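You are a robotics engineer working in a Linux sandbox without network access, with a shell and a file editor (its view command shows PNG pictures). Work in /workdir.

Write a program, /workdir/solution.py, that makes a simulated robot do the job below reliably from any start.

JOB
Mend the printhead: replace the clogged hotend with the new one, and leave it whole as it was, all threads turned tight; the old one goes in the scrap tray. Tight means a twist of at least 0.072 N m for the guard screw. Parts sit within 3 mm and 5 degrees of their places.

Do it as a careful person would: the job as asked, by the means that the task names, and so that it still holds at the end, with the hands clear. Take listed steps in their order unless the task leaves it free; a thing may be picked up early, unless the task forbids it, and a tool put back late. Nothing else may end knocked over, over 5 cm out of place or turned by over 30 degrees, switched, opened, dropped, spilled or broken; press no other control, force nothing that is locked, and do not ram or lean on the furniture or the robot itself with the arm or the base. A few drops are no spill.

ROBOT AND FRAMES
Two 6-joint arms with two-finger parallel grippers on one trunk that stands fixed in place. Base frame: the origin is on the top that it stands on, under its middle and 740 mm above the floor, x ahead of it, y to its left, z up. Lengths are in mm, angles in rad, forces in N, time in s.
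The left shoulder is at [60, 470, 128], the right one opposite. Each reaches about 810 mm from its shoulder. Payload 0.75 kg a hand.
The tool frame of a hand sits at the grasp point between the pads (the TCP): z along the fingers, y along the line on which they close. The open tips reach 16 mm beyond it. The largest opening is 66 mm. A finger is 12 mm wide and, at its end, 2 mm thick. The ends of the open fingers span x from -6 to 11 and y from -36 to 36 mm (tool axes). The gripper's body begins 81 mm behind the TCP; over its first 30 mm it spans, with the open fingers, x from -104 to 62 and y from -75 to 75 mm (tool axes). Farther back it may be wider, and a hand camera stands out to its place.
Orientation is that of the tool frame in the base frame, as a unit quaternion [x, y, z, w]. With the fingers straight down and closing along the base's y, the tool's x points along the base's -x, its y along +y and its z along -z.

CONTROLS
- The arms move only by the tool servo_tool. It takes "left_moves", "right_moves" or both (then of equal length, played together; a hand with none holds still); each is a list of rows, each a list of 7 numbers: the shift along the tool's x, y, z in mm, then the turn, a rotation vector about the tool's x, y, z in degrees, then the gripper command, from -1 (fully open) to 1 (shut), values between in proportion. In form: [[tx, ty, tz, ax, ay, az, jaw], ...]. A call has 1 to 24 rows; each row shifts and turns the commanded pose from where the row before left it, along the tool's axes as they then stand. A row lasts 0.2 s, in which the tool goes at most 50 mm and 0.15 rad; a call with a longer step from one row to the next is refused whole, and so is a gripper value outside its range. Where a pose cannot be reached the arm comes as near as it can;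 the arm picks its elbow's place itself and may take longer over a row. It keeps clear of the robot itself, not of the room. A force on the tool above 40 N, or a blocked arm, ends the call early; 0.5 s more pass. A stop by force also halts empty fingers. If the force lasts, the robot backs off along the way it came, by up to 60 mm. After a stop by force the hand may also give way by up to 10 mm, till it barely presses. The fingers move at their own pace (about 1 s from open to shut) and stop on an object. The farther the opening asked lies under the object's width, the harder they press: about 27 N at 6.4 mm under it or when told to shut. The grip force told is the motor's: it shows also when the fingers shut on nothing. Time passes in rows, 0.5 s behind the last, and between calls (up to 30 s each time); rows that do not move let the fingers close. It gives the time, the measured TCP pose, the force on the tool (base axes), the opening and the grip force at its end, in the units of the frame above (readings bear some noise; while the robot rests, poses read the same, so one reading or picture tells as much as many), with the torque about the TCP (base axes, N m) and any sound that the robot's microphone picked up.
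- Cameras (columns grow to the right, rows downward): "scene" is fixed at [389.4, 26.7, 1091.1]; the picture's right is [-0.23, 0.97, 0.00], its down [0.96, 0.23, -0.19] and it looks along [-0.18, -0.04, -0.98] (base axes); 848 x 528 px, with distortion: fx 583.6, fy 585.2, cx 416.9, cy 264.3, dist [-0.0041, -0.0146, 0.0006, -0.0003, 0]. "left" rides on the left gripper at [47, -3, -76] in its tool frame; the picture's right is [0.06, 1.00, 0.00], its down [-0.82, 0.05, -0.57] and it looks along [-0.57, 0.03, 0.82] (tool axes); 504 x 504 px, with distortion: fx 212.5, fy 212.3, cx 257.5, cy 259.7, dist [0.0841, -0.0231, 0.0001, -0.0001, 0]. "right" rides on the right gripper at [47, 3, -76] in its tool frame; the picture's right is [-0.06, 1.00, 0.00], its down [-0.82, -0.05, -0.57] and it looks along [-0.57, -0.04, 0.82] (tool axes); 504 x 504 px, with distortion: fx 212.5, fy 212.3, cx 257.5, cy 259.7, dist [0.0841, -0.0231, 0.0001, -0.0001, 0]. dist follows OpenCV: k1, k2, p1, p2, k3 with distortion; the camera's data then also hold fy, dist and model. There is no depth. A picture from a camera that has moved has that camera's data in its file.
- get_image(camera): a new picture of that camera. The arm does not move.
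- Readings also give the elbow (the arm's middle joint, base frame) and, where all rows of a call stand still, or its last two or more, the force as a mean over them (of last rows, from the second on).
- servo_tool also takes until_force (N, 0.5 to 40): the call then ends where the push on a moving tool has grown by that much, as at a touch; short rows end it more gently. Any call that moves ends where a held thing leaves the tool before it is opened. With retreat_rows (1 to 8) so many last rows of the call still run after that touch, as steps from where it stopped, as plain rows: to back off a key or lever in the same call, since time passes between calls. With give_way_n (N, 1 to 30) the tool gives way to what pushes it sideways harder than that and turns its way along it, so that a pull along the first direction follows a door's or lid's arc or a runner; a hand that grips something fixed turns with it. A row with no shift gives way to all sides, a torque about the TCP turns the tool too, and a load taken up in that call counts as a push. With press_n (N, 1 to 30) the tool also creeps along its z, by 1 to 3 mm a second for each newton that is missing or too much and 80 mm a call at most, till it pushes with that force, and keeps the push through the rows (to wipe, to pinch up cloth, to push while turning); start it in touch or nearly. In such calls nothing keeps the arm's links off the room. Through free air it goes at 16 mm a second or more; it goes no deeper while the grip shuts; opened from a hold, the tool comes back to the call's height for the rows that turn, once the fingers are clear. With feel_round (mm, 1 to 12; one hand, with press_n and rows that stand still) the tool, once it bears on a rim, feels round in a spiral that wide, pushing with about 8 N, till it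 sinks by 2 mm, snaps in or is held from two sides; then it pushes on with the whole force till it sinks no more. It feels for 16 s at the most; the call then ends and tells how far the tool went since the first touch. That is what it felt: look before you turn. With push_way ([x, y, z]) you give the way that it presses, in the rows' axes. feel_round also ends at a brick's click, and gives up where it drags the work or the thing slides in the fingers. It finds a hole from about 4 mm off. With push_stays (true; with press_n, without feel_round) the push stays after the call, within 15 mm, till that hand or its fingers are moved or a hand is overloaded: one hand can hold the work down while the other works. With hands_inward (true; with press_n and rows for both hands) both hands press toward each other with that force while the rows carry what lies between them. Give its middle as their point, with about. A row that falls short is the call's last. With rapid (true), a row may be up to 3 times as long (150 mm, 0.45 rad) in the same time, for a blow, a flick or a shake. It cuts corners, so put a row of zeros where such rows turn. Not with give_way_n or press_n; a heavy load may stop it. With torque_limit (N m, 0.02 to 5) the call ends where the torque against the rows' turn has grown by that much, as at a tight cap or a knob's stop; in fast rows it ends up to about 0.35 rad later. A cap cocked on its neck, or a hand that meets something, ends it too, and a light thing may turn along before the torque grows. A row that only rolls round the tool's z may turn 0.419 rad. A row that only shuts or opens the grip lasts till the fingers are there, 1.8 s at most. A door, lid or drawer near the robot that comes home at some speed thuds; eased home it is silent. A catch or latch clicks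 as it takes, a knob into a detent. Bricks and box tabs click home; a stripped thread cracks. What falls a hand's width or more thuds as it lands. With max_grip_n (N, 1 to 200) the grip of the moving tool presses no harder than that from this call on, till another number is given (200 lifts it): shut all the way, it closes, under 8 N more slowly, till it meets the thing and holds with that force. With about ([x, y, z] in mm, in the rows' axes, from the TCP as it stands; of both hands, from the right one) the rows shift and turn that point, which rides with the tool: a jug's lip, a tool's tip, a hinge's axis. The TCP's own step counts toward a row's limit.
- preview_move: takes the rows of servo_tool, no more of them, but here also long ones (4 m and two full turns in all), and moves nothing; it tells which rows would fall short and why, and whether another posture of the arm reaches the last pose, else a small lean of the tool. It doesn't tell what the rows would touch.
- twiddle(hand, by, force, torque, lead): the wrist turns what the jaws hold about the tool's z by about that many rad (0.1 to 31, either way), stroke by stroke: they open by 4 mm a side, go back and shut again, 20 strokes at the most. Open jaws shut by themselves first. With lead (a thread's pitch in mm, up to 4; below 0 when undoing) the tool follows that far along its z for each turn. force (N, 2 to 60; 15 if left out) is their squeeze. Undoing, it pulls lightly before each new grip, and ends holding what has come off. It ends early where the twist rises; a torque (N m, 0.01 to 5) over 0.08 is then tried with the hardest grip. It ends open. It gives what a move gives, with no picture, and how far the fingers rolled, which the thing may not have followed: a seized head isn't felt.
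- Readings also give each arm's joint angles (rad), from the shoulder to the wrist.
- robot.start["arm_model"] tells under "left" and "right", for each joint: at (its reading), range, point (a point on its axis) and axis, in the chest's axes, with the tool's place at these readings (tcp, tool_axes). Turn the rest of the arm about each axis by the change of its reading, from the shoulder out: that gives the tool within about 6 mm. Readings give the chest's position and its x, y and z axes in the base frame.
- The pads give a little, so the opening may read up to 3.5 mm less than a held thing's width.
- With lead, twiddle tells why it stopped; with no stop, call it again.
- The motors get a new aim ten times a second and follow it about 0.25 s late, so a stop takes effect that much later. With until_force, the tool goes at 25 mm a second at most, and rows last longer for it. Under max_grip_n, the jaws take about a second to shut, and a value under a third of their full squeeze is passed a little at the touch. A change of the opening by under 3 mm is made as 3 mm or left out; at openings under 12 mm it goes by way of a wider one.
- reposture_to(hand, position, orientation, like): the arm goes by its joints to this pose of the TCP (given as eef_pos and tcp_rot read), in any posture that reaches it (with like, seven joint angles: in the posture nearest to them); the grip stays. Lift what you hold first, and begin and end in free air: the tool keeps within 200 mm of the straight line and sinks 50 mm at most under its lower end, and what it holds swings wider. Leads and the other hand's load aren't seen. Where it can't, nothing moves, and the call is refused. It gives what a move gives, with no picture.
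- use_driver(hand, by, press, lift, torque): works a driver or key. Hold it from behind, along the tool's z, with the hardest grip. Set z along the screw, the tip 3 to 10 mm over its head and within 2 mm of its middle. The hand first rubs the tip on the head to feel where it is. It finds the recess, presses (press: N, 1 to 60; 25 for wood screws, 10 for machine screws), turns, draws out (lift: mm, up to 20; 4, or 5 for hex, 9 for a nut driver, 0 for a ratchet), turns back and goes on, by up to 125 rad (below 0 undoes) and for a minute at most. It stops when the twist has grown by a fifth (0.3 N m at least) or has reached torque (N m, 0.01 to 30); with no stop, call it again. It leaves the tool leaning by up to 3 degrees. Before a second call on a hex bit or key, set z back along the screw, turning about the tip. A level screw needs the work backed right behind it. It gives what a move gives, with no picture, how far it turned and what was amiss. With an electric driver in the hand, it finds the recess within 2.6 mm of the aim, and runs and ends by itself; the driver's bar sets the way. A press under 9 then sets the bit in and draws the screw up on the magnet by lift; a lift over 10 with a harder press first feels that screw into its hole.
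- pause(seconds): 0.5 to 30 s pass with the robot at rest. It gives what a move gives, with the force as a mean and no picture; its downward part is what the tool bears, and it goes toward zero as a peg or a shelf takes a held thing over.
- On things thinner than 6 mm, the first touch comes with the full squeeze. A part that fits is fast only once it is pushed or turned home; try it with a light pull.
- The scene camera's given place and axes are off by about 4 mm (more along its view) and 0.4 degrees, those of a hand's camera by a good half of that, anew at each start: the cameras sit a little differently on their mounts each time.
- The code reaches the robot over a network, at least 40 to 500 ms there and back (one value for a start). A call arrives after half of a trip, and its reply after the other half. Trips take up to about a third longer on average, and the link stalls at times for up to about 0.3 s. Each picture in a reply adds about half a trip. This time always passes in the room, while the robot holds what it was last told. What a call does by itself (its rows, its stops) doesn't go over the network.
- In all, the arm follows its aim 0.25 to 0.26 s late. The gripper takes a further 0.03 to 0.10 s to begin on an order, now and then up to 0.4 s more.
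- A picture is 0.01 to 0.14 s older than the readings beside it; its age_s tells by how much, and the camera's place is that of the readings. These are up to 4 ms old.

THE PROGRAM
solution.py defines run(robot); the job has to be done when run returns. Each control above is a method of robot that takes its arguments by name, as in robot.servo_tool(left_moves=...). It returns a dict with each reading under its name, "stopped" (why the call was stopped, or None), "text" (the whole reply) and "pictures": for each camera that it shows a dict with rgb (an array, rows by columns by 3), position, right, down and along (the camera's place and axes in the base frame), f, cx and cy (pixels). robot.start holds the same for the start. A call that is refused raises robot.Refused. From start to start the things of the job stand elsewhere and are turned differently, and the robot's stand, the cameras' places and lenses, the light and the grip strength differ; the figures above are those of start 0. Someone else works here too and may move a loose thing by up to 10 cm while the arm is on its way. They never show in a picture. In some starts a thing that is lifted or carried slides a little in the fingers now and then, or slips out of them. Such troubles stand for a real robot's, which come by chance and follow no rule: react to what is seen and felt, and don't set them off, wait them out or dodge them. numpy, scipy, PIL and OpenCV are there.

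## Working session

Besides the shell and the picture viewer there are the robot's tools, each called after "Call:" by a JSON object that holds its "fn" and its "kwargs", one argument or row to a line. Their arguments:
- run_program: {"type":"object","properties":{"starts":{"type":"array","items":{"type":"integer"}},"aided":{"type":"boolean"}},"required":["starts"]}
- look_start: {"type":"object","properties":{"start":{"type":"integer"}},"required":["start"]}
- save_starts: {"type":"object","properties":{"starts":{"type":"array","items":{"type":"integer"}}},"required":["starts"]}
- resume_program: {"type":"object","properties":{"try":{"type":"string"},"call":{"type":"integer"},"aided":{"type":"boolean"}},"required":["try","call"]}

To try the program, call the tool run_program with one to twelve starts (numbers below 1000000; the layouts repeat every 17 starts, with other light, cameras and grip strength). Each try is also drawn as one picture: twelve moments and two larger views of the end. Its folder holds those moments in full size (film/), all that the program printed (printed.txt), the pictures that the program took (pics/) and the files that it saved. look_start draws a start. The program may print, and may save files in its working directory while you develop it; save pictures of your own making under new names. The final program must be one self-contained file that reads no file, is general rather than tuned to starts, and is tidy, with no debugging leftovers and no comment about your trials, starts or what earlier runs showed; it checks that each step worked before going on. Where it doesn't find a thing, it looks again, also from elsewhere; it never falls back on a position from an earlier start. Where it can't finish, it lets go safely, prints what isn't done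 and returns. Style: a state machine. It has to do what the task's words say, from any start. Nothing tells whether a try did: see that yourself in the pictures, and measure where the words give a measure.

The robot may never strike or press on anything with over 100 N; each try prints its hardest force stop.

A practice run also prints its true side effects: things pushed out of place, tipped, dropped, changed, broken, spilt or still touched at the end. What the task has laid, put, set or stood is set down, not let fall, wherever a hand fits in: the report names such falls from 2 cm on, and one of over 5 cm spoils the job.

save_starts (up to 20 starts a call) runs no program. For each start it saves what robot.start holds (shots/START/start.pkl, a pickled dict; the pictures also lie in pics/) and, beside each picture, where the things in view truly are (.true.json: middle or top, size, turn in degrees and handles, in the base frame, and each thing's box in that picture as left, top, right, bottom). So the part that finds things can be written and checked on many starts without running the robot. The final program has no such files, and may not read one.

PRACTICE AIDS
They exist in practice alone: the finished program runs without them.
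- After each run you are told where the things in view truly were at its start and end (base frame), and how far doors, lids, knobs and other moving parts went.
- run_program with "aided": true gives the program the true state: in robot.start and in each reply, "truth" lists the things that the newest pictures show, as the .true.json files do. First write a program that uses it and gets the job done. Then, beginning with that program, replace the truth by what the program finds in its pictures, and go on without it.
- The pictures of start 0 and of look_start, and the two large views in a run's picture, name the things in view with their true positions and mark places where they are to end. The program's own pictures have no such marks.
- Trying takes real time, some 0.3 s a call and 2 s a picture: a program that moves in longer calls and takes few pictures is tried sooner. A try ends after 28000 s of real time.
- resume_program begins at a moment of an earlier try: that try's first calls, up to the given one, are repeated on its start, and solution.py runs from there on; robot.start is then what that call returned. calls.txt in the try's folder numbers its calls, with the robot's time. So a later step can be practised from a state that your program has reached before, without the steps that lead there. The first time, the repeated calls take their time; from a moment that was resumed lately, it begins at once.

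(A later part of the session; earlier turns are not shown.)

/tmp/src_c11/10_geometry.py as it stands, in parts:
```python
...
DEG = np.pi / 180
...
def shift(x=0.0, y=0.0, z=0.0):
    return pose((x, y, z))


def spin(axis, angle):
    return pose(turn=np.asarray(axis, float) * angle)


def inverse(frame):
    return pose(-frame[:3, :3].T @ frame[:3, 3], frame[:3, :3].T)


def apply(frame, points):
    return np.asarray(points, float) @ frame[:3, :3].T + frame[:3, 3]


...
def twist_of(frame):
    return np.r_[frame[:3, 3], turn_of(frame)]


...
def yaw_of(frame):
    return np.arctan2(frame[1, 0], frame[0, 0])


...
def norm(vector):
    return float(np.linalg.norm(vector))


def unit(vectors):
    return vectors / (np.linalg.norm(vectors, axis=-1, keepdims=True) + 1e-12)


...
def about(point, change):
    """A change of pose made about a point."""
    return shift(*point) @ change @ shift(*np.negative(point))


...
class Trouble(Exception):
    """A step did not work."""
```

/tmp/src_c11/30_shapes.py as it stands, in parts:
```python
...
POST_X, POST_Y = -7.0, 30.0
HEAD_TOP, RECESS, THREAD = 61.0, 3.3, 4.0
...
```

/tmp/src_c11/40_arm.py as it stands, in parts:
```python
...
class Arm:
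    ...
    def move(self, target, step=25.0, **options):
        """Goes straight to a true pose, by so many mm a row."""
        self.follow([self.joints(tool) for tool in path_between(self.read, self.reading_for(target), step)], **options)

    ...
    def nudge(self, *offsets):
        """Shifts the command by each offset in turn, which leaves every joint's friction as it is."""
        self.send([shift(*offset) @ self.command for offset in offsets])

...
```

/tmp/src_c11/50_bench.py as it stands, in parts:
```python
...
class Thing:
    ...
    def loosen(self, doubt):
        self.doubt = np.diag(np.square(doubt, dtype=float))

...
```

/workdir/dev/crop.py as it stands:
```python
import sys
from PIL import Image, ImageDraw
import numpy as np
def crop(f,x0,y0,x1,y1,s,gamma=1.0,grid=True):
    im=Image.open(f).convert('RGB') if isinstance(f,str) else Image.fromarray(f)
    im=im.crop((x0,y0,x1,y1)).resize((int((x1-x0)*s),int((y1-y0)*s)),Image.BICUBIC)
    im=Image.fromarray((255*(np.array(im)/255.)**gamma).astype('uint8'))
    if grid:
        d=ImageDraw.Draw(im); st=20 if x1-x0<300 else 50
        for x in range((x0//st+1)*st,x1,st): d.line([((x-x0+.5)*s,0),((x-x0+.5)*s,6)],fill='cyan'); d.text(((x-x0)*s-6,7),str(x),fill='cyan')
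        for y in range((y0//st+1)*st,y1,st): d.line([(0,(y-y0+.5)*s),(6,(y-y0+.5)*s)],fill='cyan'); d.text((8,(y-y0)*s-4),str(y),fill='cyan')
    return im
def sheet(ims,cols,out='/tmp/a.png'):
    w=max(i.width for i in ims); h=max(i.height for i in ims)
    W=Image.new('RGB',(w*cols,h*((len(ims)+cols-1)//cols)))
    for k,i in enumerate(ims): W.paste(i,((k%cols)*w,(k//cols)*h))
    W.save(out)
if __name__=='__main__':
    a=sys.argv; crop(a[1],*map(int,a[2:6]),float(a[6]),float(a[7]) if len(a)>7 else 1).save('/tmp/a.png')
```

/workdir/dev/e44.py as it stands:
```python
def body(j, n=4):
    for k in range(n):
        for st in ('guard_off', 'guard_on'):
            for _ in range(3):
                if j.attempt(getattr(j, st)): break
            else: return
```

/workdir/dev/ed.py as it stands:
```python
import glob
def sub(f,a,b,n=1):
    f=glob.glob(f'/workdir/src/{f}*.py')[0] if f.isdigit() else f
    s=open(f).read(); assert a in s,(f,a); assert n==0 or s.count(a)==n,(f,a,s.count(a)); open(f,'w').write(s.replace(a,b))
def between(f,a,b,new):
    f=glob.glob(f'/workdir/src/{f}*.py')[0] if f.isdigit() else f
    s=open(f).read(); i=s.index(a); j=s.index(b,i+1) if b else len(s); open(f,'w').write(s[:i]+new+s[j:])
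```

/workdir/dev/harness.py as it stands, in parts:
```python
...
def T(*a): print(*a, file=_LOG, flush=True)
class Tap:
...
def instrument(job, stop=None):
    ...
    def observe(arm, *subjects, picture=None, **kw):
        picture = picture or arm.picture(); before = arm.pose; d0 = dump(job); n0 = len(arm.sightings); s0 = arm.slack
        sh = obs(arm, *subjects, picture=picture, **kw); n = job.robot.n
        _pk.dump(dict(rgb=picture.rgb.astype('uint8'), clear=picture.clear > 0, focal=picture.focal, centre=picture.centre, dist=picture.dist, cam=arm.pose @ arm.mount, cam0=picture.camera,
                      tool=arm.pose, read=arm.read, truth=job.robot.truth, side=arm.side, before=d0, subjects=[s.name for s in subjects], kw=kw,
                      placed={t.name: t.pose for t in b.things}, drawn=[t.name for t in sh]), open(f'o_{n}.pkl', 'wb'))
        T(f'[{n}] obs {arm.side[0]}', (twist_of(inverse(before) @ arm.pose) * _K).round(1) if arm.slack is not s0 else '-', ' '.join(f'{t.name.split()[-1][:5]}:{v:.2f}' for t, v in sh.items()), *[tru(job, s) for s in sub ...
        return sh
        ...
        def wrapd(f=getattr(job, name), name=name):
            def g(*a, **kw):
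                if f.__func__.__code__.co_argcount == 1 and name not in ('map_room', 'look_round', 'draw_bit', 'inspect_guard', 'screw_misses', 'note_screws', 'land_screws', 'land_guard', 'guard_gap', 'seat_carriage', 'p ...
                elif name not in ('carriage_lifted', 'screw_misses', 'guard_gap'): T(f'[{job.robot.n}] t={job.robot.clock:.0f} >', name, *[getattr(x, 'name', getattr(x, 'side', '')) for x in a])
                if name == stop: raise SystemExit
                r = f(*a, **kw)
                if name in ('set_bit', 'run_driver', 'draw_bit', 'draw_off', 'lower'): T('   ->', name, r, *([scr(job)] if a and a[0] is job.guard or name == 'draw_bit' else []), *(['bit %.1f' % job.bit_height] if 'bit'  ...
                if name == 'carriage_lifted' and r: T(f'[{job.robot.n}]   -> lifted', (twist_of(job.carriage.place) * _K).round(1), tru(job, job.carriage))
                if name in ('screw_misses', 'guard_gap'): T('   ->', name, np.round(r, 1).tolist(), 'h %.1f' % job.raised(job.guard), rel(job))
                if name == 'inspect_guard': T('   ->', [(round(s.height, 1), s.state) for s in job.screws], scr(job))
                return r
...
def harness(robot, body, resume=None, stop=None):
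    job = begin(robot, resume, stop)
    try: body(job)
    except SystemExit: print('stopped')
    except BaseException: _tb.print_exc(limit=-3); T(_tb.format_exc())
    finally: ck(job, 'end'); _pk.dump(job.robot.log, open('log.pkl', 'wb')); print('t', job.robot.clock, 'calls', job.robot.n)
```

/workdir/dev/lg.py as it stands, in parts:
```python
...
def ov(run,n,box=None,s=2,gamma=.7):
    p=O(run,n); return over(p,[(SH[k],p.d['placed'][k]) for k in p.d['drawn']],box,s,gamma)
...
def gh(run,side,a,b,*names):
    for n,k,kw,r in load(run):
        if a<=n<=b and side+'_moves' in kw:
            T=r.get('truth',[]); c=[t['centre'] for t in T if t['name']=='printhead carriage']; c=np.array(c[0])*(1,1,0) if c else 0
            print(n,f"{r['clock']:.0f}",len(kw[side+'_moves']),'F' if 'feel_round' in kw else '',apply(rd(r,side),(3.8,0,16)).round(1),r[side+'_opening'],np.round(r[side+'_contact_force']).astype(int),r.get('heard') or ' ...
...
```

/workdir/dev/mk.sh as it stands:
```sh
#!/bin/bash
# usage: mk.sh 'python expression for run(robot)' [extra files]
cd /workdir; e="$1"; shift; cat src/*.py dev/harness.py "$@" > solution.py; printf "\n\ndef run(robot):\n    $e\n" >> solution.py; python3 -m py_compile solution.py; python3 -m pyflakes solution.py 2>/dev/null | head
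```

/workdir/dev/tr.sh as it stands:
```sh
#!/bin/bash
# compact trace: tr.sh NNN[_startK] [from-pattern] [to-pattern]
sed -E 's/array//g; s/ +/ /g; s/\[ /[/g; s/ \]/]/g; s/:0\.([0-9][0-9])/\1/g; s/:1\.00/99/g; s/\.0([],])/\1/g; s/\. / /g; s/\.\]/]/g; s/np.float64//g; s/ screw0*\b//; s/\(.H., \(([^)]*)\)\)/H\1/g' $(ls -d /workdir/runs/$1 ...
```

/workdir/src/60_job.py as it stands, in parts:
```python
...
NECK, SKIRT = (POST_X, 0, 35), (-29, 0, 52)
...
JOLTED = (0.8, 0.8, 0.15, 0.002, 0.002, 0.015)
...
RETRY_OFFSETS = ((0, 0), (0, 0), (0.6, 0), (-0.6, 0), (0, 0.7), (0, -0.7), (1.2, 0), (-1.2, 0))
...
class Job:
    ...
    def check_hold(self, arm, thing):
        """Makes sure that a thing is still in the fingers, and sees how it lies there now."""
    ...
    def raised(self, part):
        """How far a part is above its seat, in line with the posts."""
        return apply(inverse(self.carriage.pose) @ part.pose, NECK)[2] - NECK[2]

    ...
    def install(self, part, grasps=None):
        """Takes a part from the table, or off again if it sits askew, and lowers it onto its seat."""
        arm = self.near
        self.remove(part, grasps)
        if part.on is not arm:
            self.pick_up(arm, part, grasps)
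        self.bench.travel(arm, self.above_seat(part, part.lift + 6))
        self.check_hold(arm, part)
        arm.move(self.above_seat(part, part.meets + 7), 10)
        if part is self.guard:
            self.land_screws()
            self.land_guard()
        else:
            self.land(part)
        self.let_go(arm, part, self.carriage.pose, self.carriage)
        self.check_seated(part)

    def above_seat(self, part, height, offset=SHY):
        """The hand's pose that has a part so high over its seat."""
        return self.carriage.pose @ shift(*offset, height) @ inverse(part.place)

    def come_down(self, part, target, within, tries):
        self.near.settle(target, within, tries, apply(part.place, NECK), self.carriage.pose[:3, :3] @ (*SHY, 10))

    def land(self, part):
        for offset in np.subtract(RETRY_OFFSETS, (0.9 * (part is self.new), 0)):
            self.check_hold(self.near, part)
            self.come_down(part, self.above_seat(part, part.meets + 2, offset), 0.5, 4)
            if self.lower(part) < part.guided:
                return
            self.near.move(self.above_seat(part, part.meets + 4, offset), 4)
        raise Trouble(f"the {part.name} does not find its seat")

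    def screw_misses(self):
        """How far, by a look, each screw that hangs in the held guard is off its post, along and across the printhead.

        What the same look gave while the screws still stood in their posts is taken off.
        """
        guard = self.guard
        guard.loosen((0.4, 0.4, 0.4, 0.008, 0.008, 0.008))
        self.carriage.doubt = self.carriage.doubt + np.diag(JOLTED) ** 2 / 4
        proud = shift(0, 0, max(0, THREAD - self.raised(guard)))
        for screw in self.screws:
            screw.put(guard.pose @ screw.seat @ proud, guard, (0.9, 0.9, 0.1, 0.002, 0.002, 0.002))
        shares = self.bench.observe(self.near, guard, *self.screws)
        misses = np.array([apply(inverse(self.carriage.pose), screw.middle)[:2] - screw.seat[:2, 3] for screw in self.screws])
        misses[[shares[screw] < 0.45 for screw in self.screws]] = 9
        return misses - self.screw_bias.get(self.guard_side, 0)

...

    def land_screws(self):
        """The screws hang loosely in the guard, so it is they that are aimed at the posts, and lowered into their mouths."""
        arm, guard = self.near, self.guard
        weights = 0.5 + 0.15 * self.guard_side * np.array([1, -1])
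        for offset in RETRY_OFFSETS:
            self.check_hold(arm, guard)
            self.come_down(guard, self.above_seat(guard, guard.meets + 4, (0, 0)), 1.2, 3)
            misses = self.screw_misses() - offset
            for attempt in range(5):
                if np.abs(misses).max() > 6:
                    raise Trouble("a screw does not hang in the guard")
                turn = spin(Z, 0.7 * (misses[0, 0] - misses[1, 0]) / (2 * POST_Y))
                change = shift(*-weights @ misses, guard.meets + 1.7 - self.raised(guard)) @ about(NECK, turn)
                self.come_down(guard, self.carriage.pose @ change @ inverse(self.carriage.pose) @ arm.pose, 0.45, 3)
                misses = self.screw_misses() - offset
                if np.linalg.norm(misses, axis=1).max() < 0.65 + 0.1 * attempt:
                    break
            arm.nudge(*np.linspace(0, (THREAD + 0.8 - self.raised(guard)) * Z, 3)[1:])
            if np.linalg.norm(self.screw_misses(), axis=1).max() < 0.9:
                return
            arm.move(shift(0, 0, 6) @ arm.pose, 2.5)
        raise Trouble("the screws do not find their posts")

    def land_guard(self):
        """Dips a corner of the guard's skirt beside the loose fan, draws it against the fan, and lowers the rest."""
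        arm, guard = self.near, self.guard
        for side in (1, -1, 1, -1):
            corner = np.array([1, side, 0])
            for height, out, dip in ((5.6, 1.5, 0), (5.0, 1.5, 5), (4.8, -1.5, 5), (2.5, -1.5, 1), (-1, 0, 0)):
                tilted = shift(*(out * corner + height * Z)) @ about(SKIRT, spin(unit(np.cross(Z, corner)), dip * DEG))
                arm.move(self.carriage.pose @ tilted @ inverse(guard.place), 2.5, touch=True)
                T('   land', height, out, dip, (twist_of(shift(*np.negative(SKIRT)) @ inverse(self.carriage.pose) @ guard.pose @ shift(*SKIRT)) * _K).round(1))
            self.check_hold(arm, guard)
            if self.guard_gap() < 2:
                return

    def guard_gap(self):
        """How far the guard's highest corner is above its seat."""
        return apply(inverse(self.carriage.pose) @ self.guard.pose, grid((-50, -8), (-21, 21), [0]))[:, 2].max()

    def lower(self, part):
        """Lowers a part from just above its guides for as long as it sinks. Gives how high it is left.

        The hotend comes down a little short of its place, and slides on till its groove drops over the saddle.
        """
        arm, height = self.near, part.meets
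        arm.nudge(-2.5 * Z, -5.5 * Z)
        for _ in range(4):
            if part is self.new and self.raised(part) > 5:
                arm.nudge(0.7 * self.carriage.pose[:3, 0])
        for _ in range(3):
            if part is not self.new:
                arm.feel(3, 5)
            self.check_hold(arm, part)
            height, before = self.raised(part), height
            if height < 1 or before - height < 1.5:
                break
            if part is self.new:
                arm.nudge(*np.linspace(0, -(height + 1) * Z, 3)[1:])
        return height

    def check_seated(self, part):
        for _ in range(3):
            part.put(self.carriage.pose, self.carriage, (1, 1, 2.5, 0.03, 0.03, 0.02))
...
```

```bash
cd /workdir && cat dev/lg.py | head -60; dev/tr.sh 075_start11 | grep -B1 -E 'screw_misses.* h [345]\.' | grep -oE '^\[[0-9]+\]|h [0-9.]+ .*' | paste - - | cut -c1-130 | head -30
```

```text
import pickle,sys,glob
sys.path.insert(0,'/workdir/dev')
from sn import *
def DIR(run): return sorted(glob.glob(f'/workdir/runs/{run}*'))[0]
def load(run): return pickle.load(open(DIR(run)+'/log.pkl','rb'))
def rd(r,s): return pose(r[s+'_eef_pos'],Rotation.from_quat(r[s+'_tcp_rot']).as_matrix())
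def show(run,a,b,side,point=(0,0,0),names=()):
    for n,k,kw,r in load(run):
        if a<=n<=b and k!='get_image' and side+'_eef_pos' in r:
            mv=kw.get(side+'_moves'); q=np.delete(r[side+'_joint angles'],2)
            t=[(x.get('pivot') or x.get('centre')) for x in r.get('truth',[]) if any(m in x['name'] for m in names)]
            print(n,f"{r['clock']:.1f}",len(mv) if mv else '-',apply(rd(r,side),point).round(1),(q*1000).round().astype(int),np.round(r[side+'_contact_force']),r[side+'_opening'],r.get('heard') or '',*t)
def O(run,n):
    f=DIR(run)+f'/o_{n}.pkl'; p=snapload(f); p.d=pickle.load(open(f,'rb')); return p
SH={'printhead':NEST,'carriage':CARRIAGE,'fan guard':GUARD,'fan duct':DUCT,'neck clamp':CLAMP,'clogged hotend':OLD_HOTEND,'new hotend':NEW_HOTEND,'small fan':FAN,'left guard screw':SCREW,'right guard screw':SCREW,'electric driver':DRIVER,'tool block':BLOCK,'scrap tray':TRAY,'leaflet':LEAFLET}
def ov(run,n,box=None,s=2,gamma=.7):
    p=O(run,n); return over(p,[(SH[k],p.d['placed'][k]) for k in p.d['drawn']],box,s,gamma)
def CK(run,n): return pickle.load(open(DIR(run)+f'/ck_{n}.pkl','rb'))
class _R:
    start=pickle.load(open('/workdir/shots/2/start.pkl','rb'))
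def cmds(run,ckn,a,b,side,point=(0,0,0),ckrun=None):
    d=CK(ckrun or run,ckn); arm=Arm(_R,side); arm.__dict__.update(d['arms'][side=='right']); c=arm.command; ql=arm.joints(arm.read)
    for n,k,kw,r in load(run):
        if n<=ckn: continue
        mv=kw.get(side+'_moves')
        if mv:
            for m in mv: c=c@pose(m[:3],np.array(m[3:6])*DEG)
            R=rd(r,side)
            if a<=n<=b:
                q=np.delete(r[side+'_joint angles'],2); qc=arm.joints(c)
                print(n,len(mv),'tip',apply(R,point).round(1),'q',(q*1000).round().astype(int),'c-q',((qc-q)*1000).round().astype(int),'dq',((q-ql)*1000).round().astype(int),np.round(r[side+'_contact_force']))
            ql=np.delete(r[side+'_joint angles'],2)
            if r.get('stopped'): c=R
def hist(run,side,a,b,*names):
    for n,k,kw,r in load(run):
        if a<=n<=b and k!='get_image':
            mv=np.array(kw.get(side+'_moves',[[0]*7]))
            if side+'_moves' not in kw: continue
            print(n,f"{r['clock']:.0f}",len(mv),'%.0f/%.0f'%(np.linalg.norm(mv[:,:3],axis=1).max(),np.linalg.norm(mv[:,3:6],axis=1).max()),apply(rd(r,side),(3.8,0,16)).round(1),'op',r[side+'_opening'],'gf',round(r[side+'_gripper_force']),np.round(r[side+'_contact_force']).astype(int),r.get('heard') or '',(r['stopped'] or '')[:18],*[(*map(int,t['centre']),int(t['yaw']),t['tilt']) for t in r.get('truth',[]) if 'centre' in t and any(m in t['name'] for m in names)])
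def gh(run,side,a,b,*names):
    for n,k,kw,r in load(run):
        if a<=n<=b and side+'_moves' in kw:
            T=r.get('truth',[]); c=[t['centre'] for t in T if t['name']=='printhead carriage']; c=np.array(c[0])*(1,1,0) if c else 0
            print(n,f"{r['clock']:.0f}",len(kw[side+'_moves']),'F' if 'feel_round' in kw else '',apply(rd(r,side),(3.8,0,16)).round(1),r[side+'_opening'],np.round(r[side+'_contact_force']).astype(int),r.get('heard') or '',(r['stopped'] or '')[28:48],*[' '.join(map(str,(*(t['centre']-c).astype(int),'y%d'%t['yaw'],'t%d|'%t['tilt']))) for t in T if 'centre' in t and 'tilt' in t and any(m in t['name'] for m in names)], r['text'][r['text'].find('felt'):][:0] if 'text' in r else '')
def JOB(run,n):
    folder=DIR(run)
    class R:
        start=pickle.load(open(folder+'/start.pkl','rb')); Refused=KeyError
    job=Job(R); d=CK(run,n); arms={a.side:a for a in job.arms}; th={t.name:t for t in job.bench.all}
    for a,v in zip(job.arms,d['arms']): a.__dict__.update(v)
    job.near=arms[d['near']]; job.far=job.near.other
    for k,v in d['things'].items():
        t=th[k]; t.place,t.doubt=v['place'],v['doubt']; t.on=v['on'] and (arms if v['on'][0]=='arm' else th)[v['on'][1]]
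    job.room=Room.__new__(Room); job.room.map=d['room']; return job
[267]	h 4.0 -29 1 49 y-90 t0 | -27 1 58 y-90 t1 | -7 30 58 y-102 t0 | -7 -30 58 y-18 t0
[308]	h 4.3 -30 0 49 y-91 t0 | -27 0 58 y-91 t0 | -7 30 58 y-102 t0 | -8 -30 58 y-18 t0
[375]	h 4.2 -30 1 49 y-91 t0 | -26 1 58 y-92 t0 | -7 30 58 y-72 t0 | -7 -30 58 y-20 t0
[400]	h 4.7 -30 0 49 y-91 t1 | -26 2 58 y-92 t2 | -7 30 58 y-73 t0 | -8 -30 60 y-22 t1
[428]	h 4.7 -29 0 49 y-91 t0 | -26 2 58 y-92 t2 | -7 30 58 y-75 t0 | -7 -30 60 y-19 t2
[448]	h 4.5 -29 0 49 y-90 t0 | -28 2 58 y-91 t2 | -7 30 58 y-70 t0 | -9 -30 61 y-19 t4
[469]	h 5.8 -29 1 49 y-90 t0 | -28 2 59 y-92 t2 | -7 31 59 y-79 t2 | -9 -29 61 y-22 t2
[492]	h 4.7 -29 1 49 y-90 t0 | -27 7 58 y-95 t2 | -5 36 60 y-75 t21 | -11 -25 60 y-24 t11
[508]	h 3.8 -29 1 49 y-90 t0 | -26 5 58 y-94 t1 | -4 35 61 y-77 t4 | -10 -25 61 y-24 t10
[523]	h 4.7 -29 1 49 y-90 t0 | -28 4 59 y-94 t1 | -7 34 61 y-76 t1 | -12 -26 59 y-24 t1
[551]	h 4.1 -29 1 49 y-90 t0 | -27 5 58 y-94 t1 | -5 35 61 y-76 t5 | -10 -25 61 y-23 t5
[566]	h 5.2 -29 1 49 y-90 t0 | -27 4 59 y-93 t0 | -6 34 61 y-76 t1 | -11 -26 60 y-23 t6
[586]	h 4.9 -29 1 49 y-90 t0 | -27 5 58 y-93 t3 | -5 35 61 y-76 t5 | -10 -25 61 y-24 t4
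[605]	h 3.9 -29 1 49 y-90 t0 | -28 5 58 y-93 t2 | -6 34 61 y-76 t0 | -11 -25 60 y-23 t10
[712]	h 5.5 -28 1 49 y-90 t0 | -27 2 59 y-91 t1 | -8 31 61 y-111 t6 | -8 -29 61 y15 t6
[736]	h 5.1 -28 1 49 y-90 t0 | -27 4 59 y-91 t1 | -7 32 61 y-111 t2 | -8 -28 61 y19 t0
[749]	h 5.2 -28 1 49 y-90 t0 | -26 2 59 y-91 t1 | -7 31 60 y-110 t1 | -7 -29 60 y18 t1
[783]	h 4.8 -28 1 49 y-90 t0 | -28 3 59 y-91 t1 | -8 31 61 y-109 t6 | -9 -29 61 y18 t2
[807]	h 4.6 -28 1 49 y-90 t0 | -27 3 58 y-90 t1 | -7 32 61 y-107 t3 | -8 -27 61 y18 t0
[836]	h 5.6 -29 1 49 y-91 t0 | -27 2 59 y-90 t1 | -7 31 60 y-116 t4 | -7 -30 60 y14 t1
[859]	h 3.6 -29 1 49 y-91 t0 | -26 2 57 y-91 t1 | -7 30 58 y-105 t0 | -7 -30 58 y14 t0
[879]	h 5.7 -29 1 49 y-91 t0 | -28 3 59 y-91 t1 | -8 31 60 y-107 t11 | -9 -29 61 y14 t2
```

```bash
cd /workdir && cat dev/sn.py | head -40; PYTHONPATH=$PYTHONPATH:/workdir/dev python3 -c "
from lg import *
ims=[ov('075_start11',n,None,1.6) for n in (375,508)]
cv2.imwrite('/tmp/a.png',np.hstack(ims)[...,::-1]); print(ims[0].shape)
"
```

```text
import pickle,sys,glob
sys.path.insert(0,'/workdir/dev')
for f in sorted(glob.glob('/workdir/src/*.py')): exec(open(f).read())
from crop import crop,sheet
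np.set_printoptions(suppress=True,linewidth=200,precision=2)
def snapload(f):
    d=pickle.load(open(f,'rb')); p=Picture.__new__(Picture); p.rgb=d['rgb'].astype(np.float32); p.log=np.log(cv2.GaussianBlur(p.rgb,(0,0),0.8)+8)
    p.camera=d['cam']; p.focal=d['focal']; p.centre=d['centre']; p.dist=d['dist']; p.clear=d['clear'].astype(np.float32); p.tool=d['tool']; p.read=d['read']; p.truth=d['truth']; return p
def on_plane(p,px,F,axis,val):
    """pixel -> point in frame F on the plane coordinate[axis]=val"""
    o=apply(inverse(F),p.camera[:3,3]); r=p.rays(px)@F[:3,:3]
    return o+r*((val-o[axis])/r[:,axis:axis+1])
def rectify(p,F,axis,val,a0,a1,b0,b1,s=5,gamma=.7,tick=10):
    """orthophoto of the plane axis=val in frame F; other two axes span a0..a1 (right), b0..b1 (up)"""
    from PIL import Image,ImageDraw
    A=np.arange(a0,a1,1/s)+.5/s; B=np.arange(b1,b0,-1/s)-.5/s; g=np.zeros((len(B),len(A),3)); o=[k for k in range(3) if k!=axis]
    g[...,o[0]]=A[None]; g[...,o[1]]=B[:,None]; g[...,axis]=val
    px=p.pixels(apply(F,g)).astype(np.float32); im=cv2.remap(p.rgb,px[...,0],px[...,1],cv2.INTER_CUBIC)
    im=Image.fromarray((255*(np.clip(im,0,255)/255)**gamma).astype('uint8')); d=ImageDraw.Draw(im)
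    for x in range(int(np.ceil(a0/tick))*tick,int(a1),tick):
        d.text(((x-a0)*s-6,0),str(x),fill='cyan')
        for y in range(int(np.ceil(b0/tick))*tick,int(b1),tick): d.rectangle([(x-a0)*s-1,(b1-y)*s-1,(x-a0)*s,(b1-y)*s],fill='cyan')
    for y in range(int(np.ceil(b0/tick))*tick,int(b1),tick): d.text((0,(b1-y)*s-5),str(y),fill='cyan')
    return im
H2=flat(188,70)
def fixcam(p,H=H2,shapes=None,verbose=True):
    shapes=shapes or [NEST,CARRIAGE]; C=p.camera
    sc=lambda x:[(s,inverse(C@from_twist(x))@H) for s in shapes]
    f=Fit(p,sc,[3,3,3,.015,.015,.015],(8,6,4,3,2,1.5)); p.camera=C@from_twist(f.x)
    if verbose: print(f.x*[1,1,1,57,57,57],f.spread*[1,1,1,57,57,57],f.hits,f.shown)
    return p
def over(p,placed,box=None,s=2,gamma=.7):
    from PIL import Image
    box=box or (0,0,p.rgb.shape[1],p.rgb.shape[0]); x0,y0,x1,y1=box
    im=np.array(crop(p.rgb.astype('uint8'),*box,s,gamma,False))
    pl=[(sh,inverse(p.camera)@T) for sh,T in placed]
    for rows,(sh,T) in zip(visible_edges(p,pl),pl):
        if not len(rows): continue
        spot,nrm,found=find_steps(p,T,rows,2); found=found>.12; px=p.project(apply(T,rows[:,:3]))
        ok=found&(np.abs(((px-spot)*nrm).sum(1))<0.8)Traceback (most recent call last):
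  File "<string>", line 4, in <module>
    cv2.imwrite('/tmp/a.png',np.hstack(ims)[...,::-1]); print(ims[0].shape)
                                                              ^^^^^^^^^^^^
AttributeError: 'Image' object has no attribute 'shape'. Did you mean: 'save'?
```

```bash
cd /workdir && PYTHONPATH=$PYTHONPATH:/workdir/dev python3 -c "
from lg import *
ims=[np.array(ov('075_start11',n,None,1.8)) for n in (375,508)]
cv2.imwrite('/tmp/a.png',np.hstack(ims)[...,::-1]); print(ims[0].shape)
"
```

```text
(907, 907, 3)
```

View /tmp/a.png

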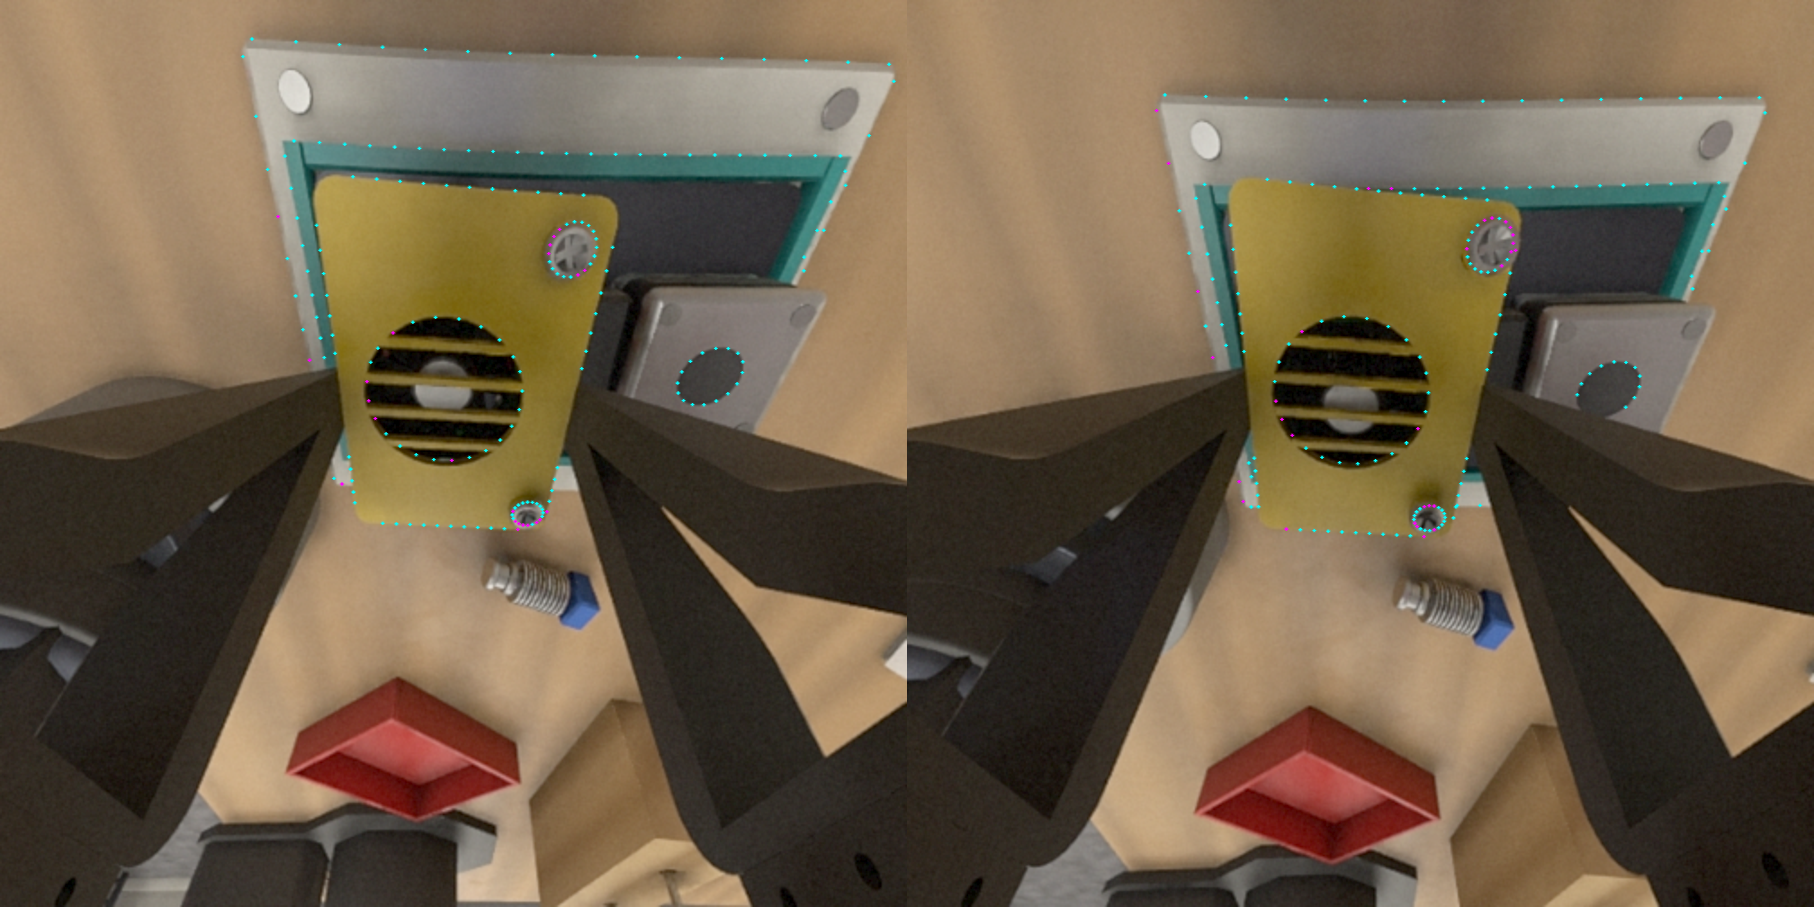

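```bash
cd /workdir && cat > /tmp/e1.py <<'EOF'
import sys; sys.path.insert(0,'/workdir/dev')
from ed import *
sub('60',"        self.carriage.doubt = self.carriage.doubt + np.diag(JOLTED) ** 2 / 4\n","")
sub('60',"(0.9, 0.9, 0.1, 0.002, 0.002, 0.002))\n        shares = self.bench.observe(self.near, guard, *self.screws)","(1.3, 1.3, 0.1, 0.002, 0.002, 0.002))\n        shares = self.bench.observe(self.near, guard, *self.screws)")
between('60','    def land_screws(self):','    def guard_gap(self):','''    def land_guard(self):
        """Lowers the screws into their posts, and then the guard over the fan."""
        for side, offset in zip(itertools.cycle((1, -1)), RETRY_OFFSETS):
            if self.raised(self.guard) > THREAD + 2 or not self.screws_in_posts():
                self.land_screws(offset)
                if not self.screws_in_posts():
                    continue
            self.land_skirt(side)
            if self.guard_gap() < 2:
                return
        raise Trouble("the fan guard does not find its seat")

    def screws_in_posts(self):
        misses = self.screw_misses()
        return norm(misses[::self.guard_side][0]) < 1.25 and norm(misses[0] - misses[1]) < 1.25

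    def land_screws(self, offset):
        """The screws hang loosely in the guard, so it is they that are aimed at the posts, and lowered into their mouths."""
        arm, guard, carriage = self.near, self.guard, self.carriage
        arm.move(shift(0, 0, max(0, guard.meets + 7 - self.raised(guard))) @ arm.pose, 3)
        arm.move(self.above_seat(guard, guard.lift, (-26, 0)), 10)
        carriage.loosen(JOLTED)
        self.check_hold(arm, guard)
        arm.move(self.above_seat(guard, guard.meets + 9), 10)
        self.come_down(guard, self.above_seat(guard, guard.meets + 3, (0, 0)), 1.2, 3)
        misses, aims = self.screw_misses() - offset, []
        for attempt in range(4):
            if np.abs(misses).max() > 6:
                raise Trouble("a screw does not hang in the guard")
            now = inverse(carriage.pose) @ guard.pose
            aims.append([*apply(now, (POST_X, 0, HEAD_TOP))[:2] - (POST_X, 0) - misses.mean(0),
                         yaw_of(now) + 0.6 * (misses[0, 0] - misses[1, 0]) / (2 * POST_Y)])
            x, y, yaw = np.mean(aims, 0)
            aim = carriage.pose @ shift(x, y, guard.meets + 1.7) @ about(NECK, spin(Z, yaw))
            self.come_down(guard, aim @ inverse(guard.place), 0.45, 3)
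            misses = self.screw_misses() - offset
            if norm(misses.mean(0)) < 0.5 + 0.1 * attempt:
                break
        for height in (THREAD + 1.5, THREAD + 0.2):
            arm.nudge(min(0, height - self.raised(guard)) * Z)

    def land_skirt(self, side):
        """Dips a corner of the guard's skirt beside the loose fan, draws it against the fan, and lowers the rest."""
        arm, guard = self.near, self.guard
        corner, axis = np.array([1, side, 0]), unit(np.array([-0.6 * side, 1, 0]))
        for height, out, dip in ((5.4, 1.5, 0), (5.0, 1.5, 5), (4.8, -1.5, 5), (2.5, -1.5, 1), (-1, 0, 0)):
            tilted = shift(*(out * corner + height * Z)) @ about(SKIRT, spin(axis, dip * DEG))
            arm.move(self.carriage.pose @ tilted @ inverse(guard.place), 2.5, touch=True)
            T('   land', height, out, dip, (twist_of(shift(*np.negative(SKIRT)) @ inverse(self.carriage.pose) @ guard.pose @ shift(*SKIRT)) * _K).round(1))
        self.check_hold(arm, guard)

''')
sub('60','''        arm.move(self.above_seat(part, part.meets + 7), 10)
        if part is self.guard:
            self.land_screws()
            self.land_guard()
''','''        if part is self.guard:
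            self.land_guard()
''')
sub('60','''    def land(self, part):
''','''    def land(self, part):
        self.near.move(self.above_seat(part, part.meets + 7), 10)
''')
sub('dev/harness.py',"'note_screws', 'land_screws',","'note_screws', 'screws_in_posts',")
sub('dev/harness.py',"('carriage_lifted', 'screw_misses', 'guard_gap')","('carriage_lifted', 'screw_misses', 'guard_gap', 'screws_in_posts')")
sub('dev/harness.py',"'draw_off', 'lower'): T(","'draw_off', 'lower', 'screws_in_posts'): T(")
EOF
python3 /tmp/e1.py && dev/mk.sh "harness(robot, lambda j: body(j, 5), resume=('067_start11',176))" dev/e44.py
```

```text
(no output)
```

Call:
{"fn": "resume_program", "kwargs": {
  "try": "067_start11",
  "call": 176,
  "aided": true
}}

```text
start 11: the program ran to its end; ended at 654 s after 361 calls; force stops 0; side effects: ph guard is still touched; picture: runs/076_start11/film.png
truly, at the start (base frame, mm): new hotend middle [158.0, -55.0, 11.0], turned 68.0 degrees; neck clamp middle [131.0, 70.0, 35.0], turned -90.0 degrees; fan duct middle [112.0, 70.0, 29.0], turned -90.0 degrees; small fan middle [109.0, 70.0, 49.0], turned -90.0 degrees; fan guard middle [112.0, 70.0, 53.0], turned -90.0 degrees; guard screw middle [131.0, 100.0, 54.0], turned -90.0 degrees; guard screw middle [131.0, 40.0, 54.0], turned -90.0 degrees; clogged hotend middle [106.0, 70.0, 23.0], turned -90.0 degrees; scrap tray top [81.0, -241.0, 4.0], turned -46.0 degrees; leaflet middle [439.0, 102.0, 133.0], turned -83.0 degrees; cross screwdriver middle [248.0, -239.0, 101.0], turned -101.0 degrees; electric cross screwdriver middle [233.0, -321.0, 159.0], turned -101.0 degrees; tool block middle [240.0, -280.0, 35.0], turned -101.0 degrees; printhead carriage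 middle [138.0, 70.0, 30.0], turned -90.0 degrees; scrap tray middle [81.0, -241.0, 13.0], turned -46.0 degrees; screw block middle [-2.0, 240.0, 7.0], turned -90.0 degrees
truly, at the end (base frame, mm): new hotend middle [158.0, -55.0, 11.0], turned 68.0 degrees; neck clamp middle [131.0, 71.0, 35.0], turned -90.0 degrees; fan duct middle [111.0, 71.0, 29.0], turned -90.0 degrees; small fan middle [108.0, 71.0, 49.0], turned -90.0 degrees; fan guard middle [126.0, 253.0, 322.0], turned -73.0 degrees; guard screw middle [248.0, 189.0, 4.0], turned 117.0 degrees; guard screw middle [153.0, 229.0, 324.0], turned 17.0 degrees; clogged hotend middle [106.0, 71.0, 23.0], turned -91.0 degrees; scrap tray top [81.0, -241.0, 4.0], turned -46.0 degrees; electric cross screwdriver middle [233.0, -324.0, 159.0], turned -116.0 degrees; cross screwdriver middle [248.0, -239.0, 101.0], turned -101.0 degrees; way bar (green end pushed in: it drives in; red: o middle [237.0, -325.0, 108.0], slid to -5.0 (shut -5.0, open 5.0); electric cross screwdriver shaft middle [232.0, -322.0, 55.0], turned to 11316.1 degrees (shut 0.0, open 360.0); tool block middle [240.0, -280.0, 35.0], turned -101.0 degrees; scrap tray middle [81.0, -241.0, 13.0], turned -46.0 degrees; screw block middle [-2.0, 240.0, 7.0], turned -90.0 degrees
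truly, parts that move: way bar (green end pushed in: it drives in; red: o slides from -5 (shut) to 5 (open) mm: -5 at the start, -5 to -5 on the way, -5 at the end; electric cross screwdriver shaft turns from 0 (shut) to 360 (open) degrees: 11316.1 at the start, 11316.1 to 11316.1 on the way, 11316.1 at the end
Trouble: a screw does not hang in the guard
Trouble: a screw does not hang in the guard
Trouble: a screw does not hang in the guard
t 653.5 calls 537
```

```bash
cd /workdir && dev/tr.sh 076_start11 | grep -E '^===|->|##|!!|land ' | grep -v -E 'screw_misses.* h (1[0-9]|[6-9])\.|draw_off' | cut -c1-150 | head -100
```

```text
=== guard_off call 178 t=259
 -> screw_misses [[0, 0.1], [0.7, -0.1]] h 3.4 -29 -1 49 y-90 t0 | -25 -1 57 y-90 t0 | -7 30 58 y-102 t0 | -7 -30 58 y-15 t0
=== guard_on call 219 t=307
 -> screw_misses [[0.3, 0.2], [-0.2, 0.2]] h 4.1 -29 0 49 y-90 t0 | -27 -1 57 y-90 t0 | -7 30 58 y-131 t0 | -7 -30 58 y-13 t0
 -> screws_in_posts True
 land 5.4 1.5 0 [0.7 1 3.6 0.1 0 -0.2]
 land 5.0 1.5 5 [0.4 0.6 2.9 -2.3 4.3 -0.3]
 land 4.8 -1.5 5 [-1.2 -1 4.3 -2.3 4.2 0]
 land 2.5 -1.5 1 [-1.1 -1.2 1.5 -0.3 0.8 0]
 land -1 0 0 [-0.6 -1 0.5 -0.2 0.1 0.2]
 -> guard_gap 0.4 h 0.3 -30 -1 49 y-90 t0 | -27 -1 54 y-90 t0 | -7 30 58 y-131 t0 | -7 -30 58 y-13 t0
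 -> guard_gap 0.7 h 0.6 -30 -1 49 y-90 t0 | -27 -1 54 y-90 t0 | -7 30 58 y-131 t0 | -7 -30 58 y-13 t0
 -> [((4.0), 'loose'), ((4.1), 'loose')] [([131, 100, 58], -131, 0), ([131, 40, 58], -13, 0)]
=== guard_off call 273 t=367
 -> screw_misses [[0.6, 0.3], [0.5, 0.1]] h 4.2 -30 -1 49 y-90 t0 | -27 -1 58 y-90 t0 | -7 30 59 y-131 t0 | -7 -30 58 y-13 t0
=== guard_on call 315 t=412
 -> screw_misses [[-0.5, 0.4], [-0, -0.1]] h 3.8 -30 -1 49 y-90 t0 | -26 -1 57 y-91 t0 | -7 30 58 y-70 t0 | -7 -30 58 y-16 t0
 -> screws_in_posts True
 land 5.4 1.5 0 [0.4 1.1 3.6 0.2 0.4 0.2]
 land 5.0 1.5 5 [0.4 0.7 3 -2.2 4.2 0.1]
 land 4.8 -1.5 5 [-0.1 -1.1 4.6 -2.5 4.3 0.3]
 land 2.5 -1.5 1 [-1 -1.1 1.9 -0.4 0.8 0.4]
 land -1 0 0 [-0.7 -0.9 0.3 -0.1 0.3 0.3]
 -> guard_gap 0.2 h 0.1 -29 -1 49 y-90 t0 | -27 -1 54 y-90 t0 | -7 30 58 y-70 t0 | -7 -30 58 y-16 t0
 -> guard_gap 0.5 h 0.5 -29 -1 49 y-90 t0 | -27 -1 54 y-90 t0 | -7 30 58 y-70 t0 | -7 -30 58 y-16 t0
 -> [((4.0), 'loose'), ((3.8), 'loose')] [([131, 100, 58], -70, 0), ([131, 40, 58], -16, 0)]
=== guard_off call 382 t=488
 -> screw_misses [[0.3, 0.8], [0.2, 0.3]] h 2.2 -30 0 49 y-90 t0 | -27 -1 56 y-90 t0 | -7 30 58 y-70 t0 | -7 -30 58 y-16 t0
=== guard_on call 424 t=533
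 -> screw_misses [[0.3, -0.7], [8.8, 8.7]] h 3.5 -30 1 49 y-90 t0 | -25 1 57 y-88 t0 | -7 30 58 y-69 t0 | -5 -30 61 y-2 t6
 -> screws_in_posts False
 -> screw_misses [[-0.5, 0.1], [1.4, 0.7]] h 3.5 -30 1 49 y-90 t0 | -26 1 57 y-88 t0 | -7 30 58 y-69 t0 | -7 -30 60 y-7 t6
 -> screws_in_posts False
 -> screw_misses [[8.7, 8.2], [0.7, -0.5]] h 3.9 -30 1 49 y-90 t0 | -26 2 58 y-90 t0 | -7 31 60 y-110 t28 | -7 -30 58 y0 t0
 -> screws_in_posts False
 -> screw_misses [[8.7, 8.2], [0.8, -0.9]] h 3.6 -30 1 49 y-90 t0 | -26 2 57 y-90 t0 | -6 31 60 y-109 t30 | -7 -30 58 y0 t0
 -> screws_in_posts False
[487] ## Trouble: a does not hang in the guard
=== recover call 487 t=597
=== guard_on call 496 t=606
[497] !! thud None
[507] ## Trouble: a does not hang in the guard
=== recover call 507 t=620
=== guard_on call 516 t=630
[528] ## Trouble: a does not hang in the guard
=== recover call 528 t=644
=== end call 537 t=654
[537] ## t 653.5 calls 537
```

```bash
cd /workdir && dev/tr.sh 076_start11 'guard_on call 424' | grep -E '^===|->|##|!!|land' | cut -c1-150 | head -40; PYTHONPATH=$PYTHONPATH:/workdir/dev python3 -c "
from lg import *
gh('076_start11','left',440,498,'guard')
" | cut -c1-170
```

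```text
=== guard_on call 424 t=533
[440] t=550 > land_guard
[440] t=550 > land_screws 
 -> screw_misses [[1, -1.1], [0.5, -0.9]] h 10.5 -30 0 49 y-90 t0 | -26 0 64 y-90 t0 | -6 30 64 y-72 t0 | -7 -31 64 y-17 t0
 -> screw_misses [[-0.2, -0.3], [-0.5, -0.2]] h 6.8 -30 0 49 y-90 t0 | -27 1 60 y-90 t0 | -8 30 61 y-72 t0 | -8 -30 60 y-17 t0
 -> screw_misses [[0.3, -0.7], [8.8, 8.7]] h 3.5 -30 1 49 y-90 t0 | -25 1 57 y-88 t0 | -7 30 58 y-69 t0 | -5 -30 61 y-2 t6
 -> screws_in_posts False
 -> screw_misses [[-0.5, 0.1], [1.4, 0.7]] h 3.5 -30 1 49 y-90 t0 | -26 1 57 y-88 t0 | -7 30 58 y-69 t0 | -7 -30 60 y-7 t6
 -> screws_in_posts False
[460] t=570 > land_screws 
 -> screw_misses [[1.4, -0.9], [-0, -0]] h 9.1 -30 1 49 y-90 t0 | -26 2 63 y-91 t0 | -6 31 63 y-73 t0 | -8 -29 63 y-9 t0
 -> screw_misses [[0.3, -0.3], [-0.3, 0.5]] h 7.8 -30 1 49 y-90 t0 | -26 2 62 y-90 t0 | -7 31 62 y-72 t0 | -8 -29 62 y-9 t0
 -> screw_misses [[8.7, 8.2], [0.7, -0.5]] h 3.9 -30 1 49 y-90 t0 | -26 2 58 y-90 t0 | -7 31 60 y-110 t28 | -7 -30 58 y0 t0
 -> screws_in_posts False
 -> screw_misses [[8.7, 8.2], [0.8, -0.9]] h 3.6 -30 1 49 y-90 t0 | -26 2 57 y-90 t0 | -6 31 60 y-109 t30 | -7 -30 58 y0 t0
 -> screws_in_posts False
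[479] t=589 > land_screws 
 -> screw_misses [[8.7, 8.2], [-0.1, -0.7]] h 9.4 -30 1 49 y-90 t0 | -26 1 63 y-91 t0 | -2 28 63 y-104 t2 | -8 -30 63 y-1 t0
[487] ## Trouble: a does not hang in the guard
=== recover call 487 t=597
=== guard_on call 496 t=606
[497] !! thud None
[499] t=612 > land_guard
[499] t=612 > land_screws 
 -> screw_misses [[8.7, 8.2], [-0.1, 0.1]] h 10.0 -30 1 49 y-90 t0 | -26 2 64 y-91 t0 | 110 119 4 y117 t76 | -8 -29 64 y-1 t0
[507] ## Trouble: a does not hang in the guard
=== recover call 507 t=620
=== guard_on call 516 t=630
[519] t=635 > land_guard
[519] t=635 > land_screws 
 -> screw_misses [[8.7, 8.2], [-0.1, -0.8]] h 9.5 -30 1 49 y-90 t0 | -26 1 63 y-91 t0 | 110 119 4 y117 t76 | -8 -30 63 y-1 t0
[528] ## Trouble: a does not hang in the guard
=== recover call 528 t=644
=== end call 537 t=654
[537] ## t 653.5 calls 537
441 551 1  [107.5  70.8  76.3] 51.0 [ 0 -1  0]   -29 1 80 y-90 t0| -9 30 80 y-72 t0| -10 -30 80 y-17 t0| 
442 552 3  [84.3 70.8 69. ] 51.0 [ 1 -2  4]   -52 1 72 y-90 t0| -33 31 73 y-72 t0| -33 -30 72 y-17 t0| 
445 555 3  [108.4  69.5  66.2] 51.0 [-1 10 -2]   -28 0 69 y-90 t0| -9 30 70 y-72 t0| -9 -31 70 y-17 t0| 
446 557 4  [110.9  70.9  59.3] 51.0 [ 0 -2  3]   -26 1 63 y-90 t0| -6 31 63 y-72 t0| -7 -30 63 y-17 t0| 
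447 558 4  [110.5  69.6  61.1] 51.0 [-1 -2  4]   -26 0 65 y-90 t0| -6 29 65 y-72 t0| -7 -31 65 y-17 t0| 
450 561 4  [110.1  68.8  59.7] 51.0 [-1 -1  4]   -27 -1 63 y-90 t0| -7 29 64 y-72 t0| -7 -32 63 y-16 t0| 
451 562 4  [108.9  71.9  59.5] 51.0 [-1 -2  4]   -28 2 63 y-90 t0| -8 32 63 y-72 t0| -9 -28 63 y-17 t0| 
452 564 4  [109.6  69.9  58.1] 51.0 [-1 -2  4]   -27 0 61 y-90 t0| -8 30 62 y-72 t0| -8 -31 61 y-17 t0| 
455 566 1  [111.3  70.4  56.2] 51.3 [ 0 -2  4]   -25 0 59 y-88 t1| -7 31 60 y-69 t1| -6 -30 61 y-3 t6| 
456 567 1  [111.   71.3  54. ] 51.3 [ 0 -4  4]   -25 1 57 y-88 t0| -7 30 58 y-69 t0| -6 -30 60 y-3 t9| 
461 572 4  [110.6  72.4  61.1] 51.3 [ 1  1 -6]   -26 2 64 y-88 t2| -7 31 63 y-70 t2| -7 -29 65 y-7 t2| 
462 573 3  [83.7 70.2 69.3] 51.3 [ 1  1 -6]   -53 -1 72 y-90 t2| -33 28 71 y-72 t2| -35 -31 74 y-9 t2| 
465 576 3  [107.7  71.3  67.3] 51.3 [-2 11 -1]   -29 0 71 y-91 t0| -9 29 71 y-73 t0| -11 -31 71 y-9 t0| 
466 577 4  [111.1  72.5  60.3] 51.3 [ 0 -3  4]   -26 2 64 y-91 t0| -6 30 64 y-73 t0| -8 -30 64 y-9 t0| 
469 580 4  [111.6  73.2  59.1] 51.3 [-1 -2  3]   -25 3 63 y-90 t0| -6 32 63 y-72 t0| -7 -28 62 y-9 t0| 
470 582 4  [109.6  73.6  58.6] 51.3 [ 0 -2  4]   -27 3 62 y-90 t0| -8 32 62 y-72 t0| -9 -28 62 y-9 t0| 
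471 583 4  [110.6  72.8  59. ] 51.3 [ 0 -2  3]   -26 2 62 y-90 t0| -7 31 63 y-72 t0| -8 -29 62 y-9 t0| 
474 585 1  [110.5  73.   56.5] 51.0 [-1 -3  3]   -26 2 60 y-90 t0| -8 31 61 y-70 t8| -7 -29 60 y0 t4| 
475 586 1  [110.6  72.4  54.5] 51.0 [ 0 -2  4]   -26 2 58 y-90 t0| -7 31 60 y-110 t26| -7 -30 58 y0 t0| 
480 591 4  [110.4  73.   63.8] 51.0 [-1  0 -5]   -26 2 67 y-90 t1| -3 29 67 y-105 t2| -7 -29 66 y0 t1| 
481 592 3  [84.1 72.9 68.9] 51.0 [  1 -11  -1]   -53 2 72 y-91 t1| -29 29 73 y-104 t1| -34 -29 72 y-1 t1| 
484 595 3  [107.9  72.3  67.2] 51.0 [ 1 -4  2]   -29 1 70 y-91 t0| -5 28 71 y-113 t3| -10 -30 71 y-1 t0| 
485 596 4  [110.2  72.   60.3] 51.0 [ 0 -2  3]   -26 1 64 y-91 t0| -2 28 64 y-104 t1| -8 -30 64 y-1 t0| 
488 598 1  [110.1  72.3  59.3] 51.0 [-1  2  2]   -26 2 63 y-91 t0| -2 28 63 y-104 t2| -8 -30 63 y-1 t0| 
490 601 4  [110.   72.2  83.3] 51.0 [ 0  1 -6]   -27 1 87 y-91 t0| -2 28 87 y-104 t0| -8 -30 87 y-1 t0| Traceback (most recent call last):
  File "<string>", line 3, in <module>
    gh('076_start11','left',440,498,'guard')
    ~~^^^^^^^^^^^^^^^^^^^^^^^^^^^^^^^^^^^^^^
  File "/workdir/dev/lg.py", line 44, in gh
    print(n,f"{r['clock']:.0f}",len(kw[side+'_moves']),'F' if 'feel_round' in kw else '',apply(rd(r,side),(3.8,0,16)).round(1),r[side+'_opening'],np.round(r[side+'_contact_force']).astype(int),r.get('heard') or '',(r['stopped'] or '')[28:48],*[' '.join(map(str,(*(t['centre']-c).astype(int),'y%d'%t['yaw'],'t%d|'%t['tilt']))) for t in T if 'centre' in t and 'tilt' in t and any(m in t['name'] for m in names)], r['text'][r['text'].find('felt'):][:0] if 'text' in r else '')
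                                                                                                                                                                                                                                                                        ~~~~~~~~~~~^~
TypeError: unsupported operand type(s) for -: 'list' and 'int'
```

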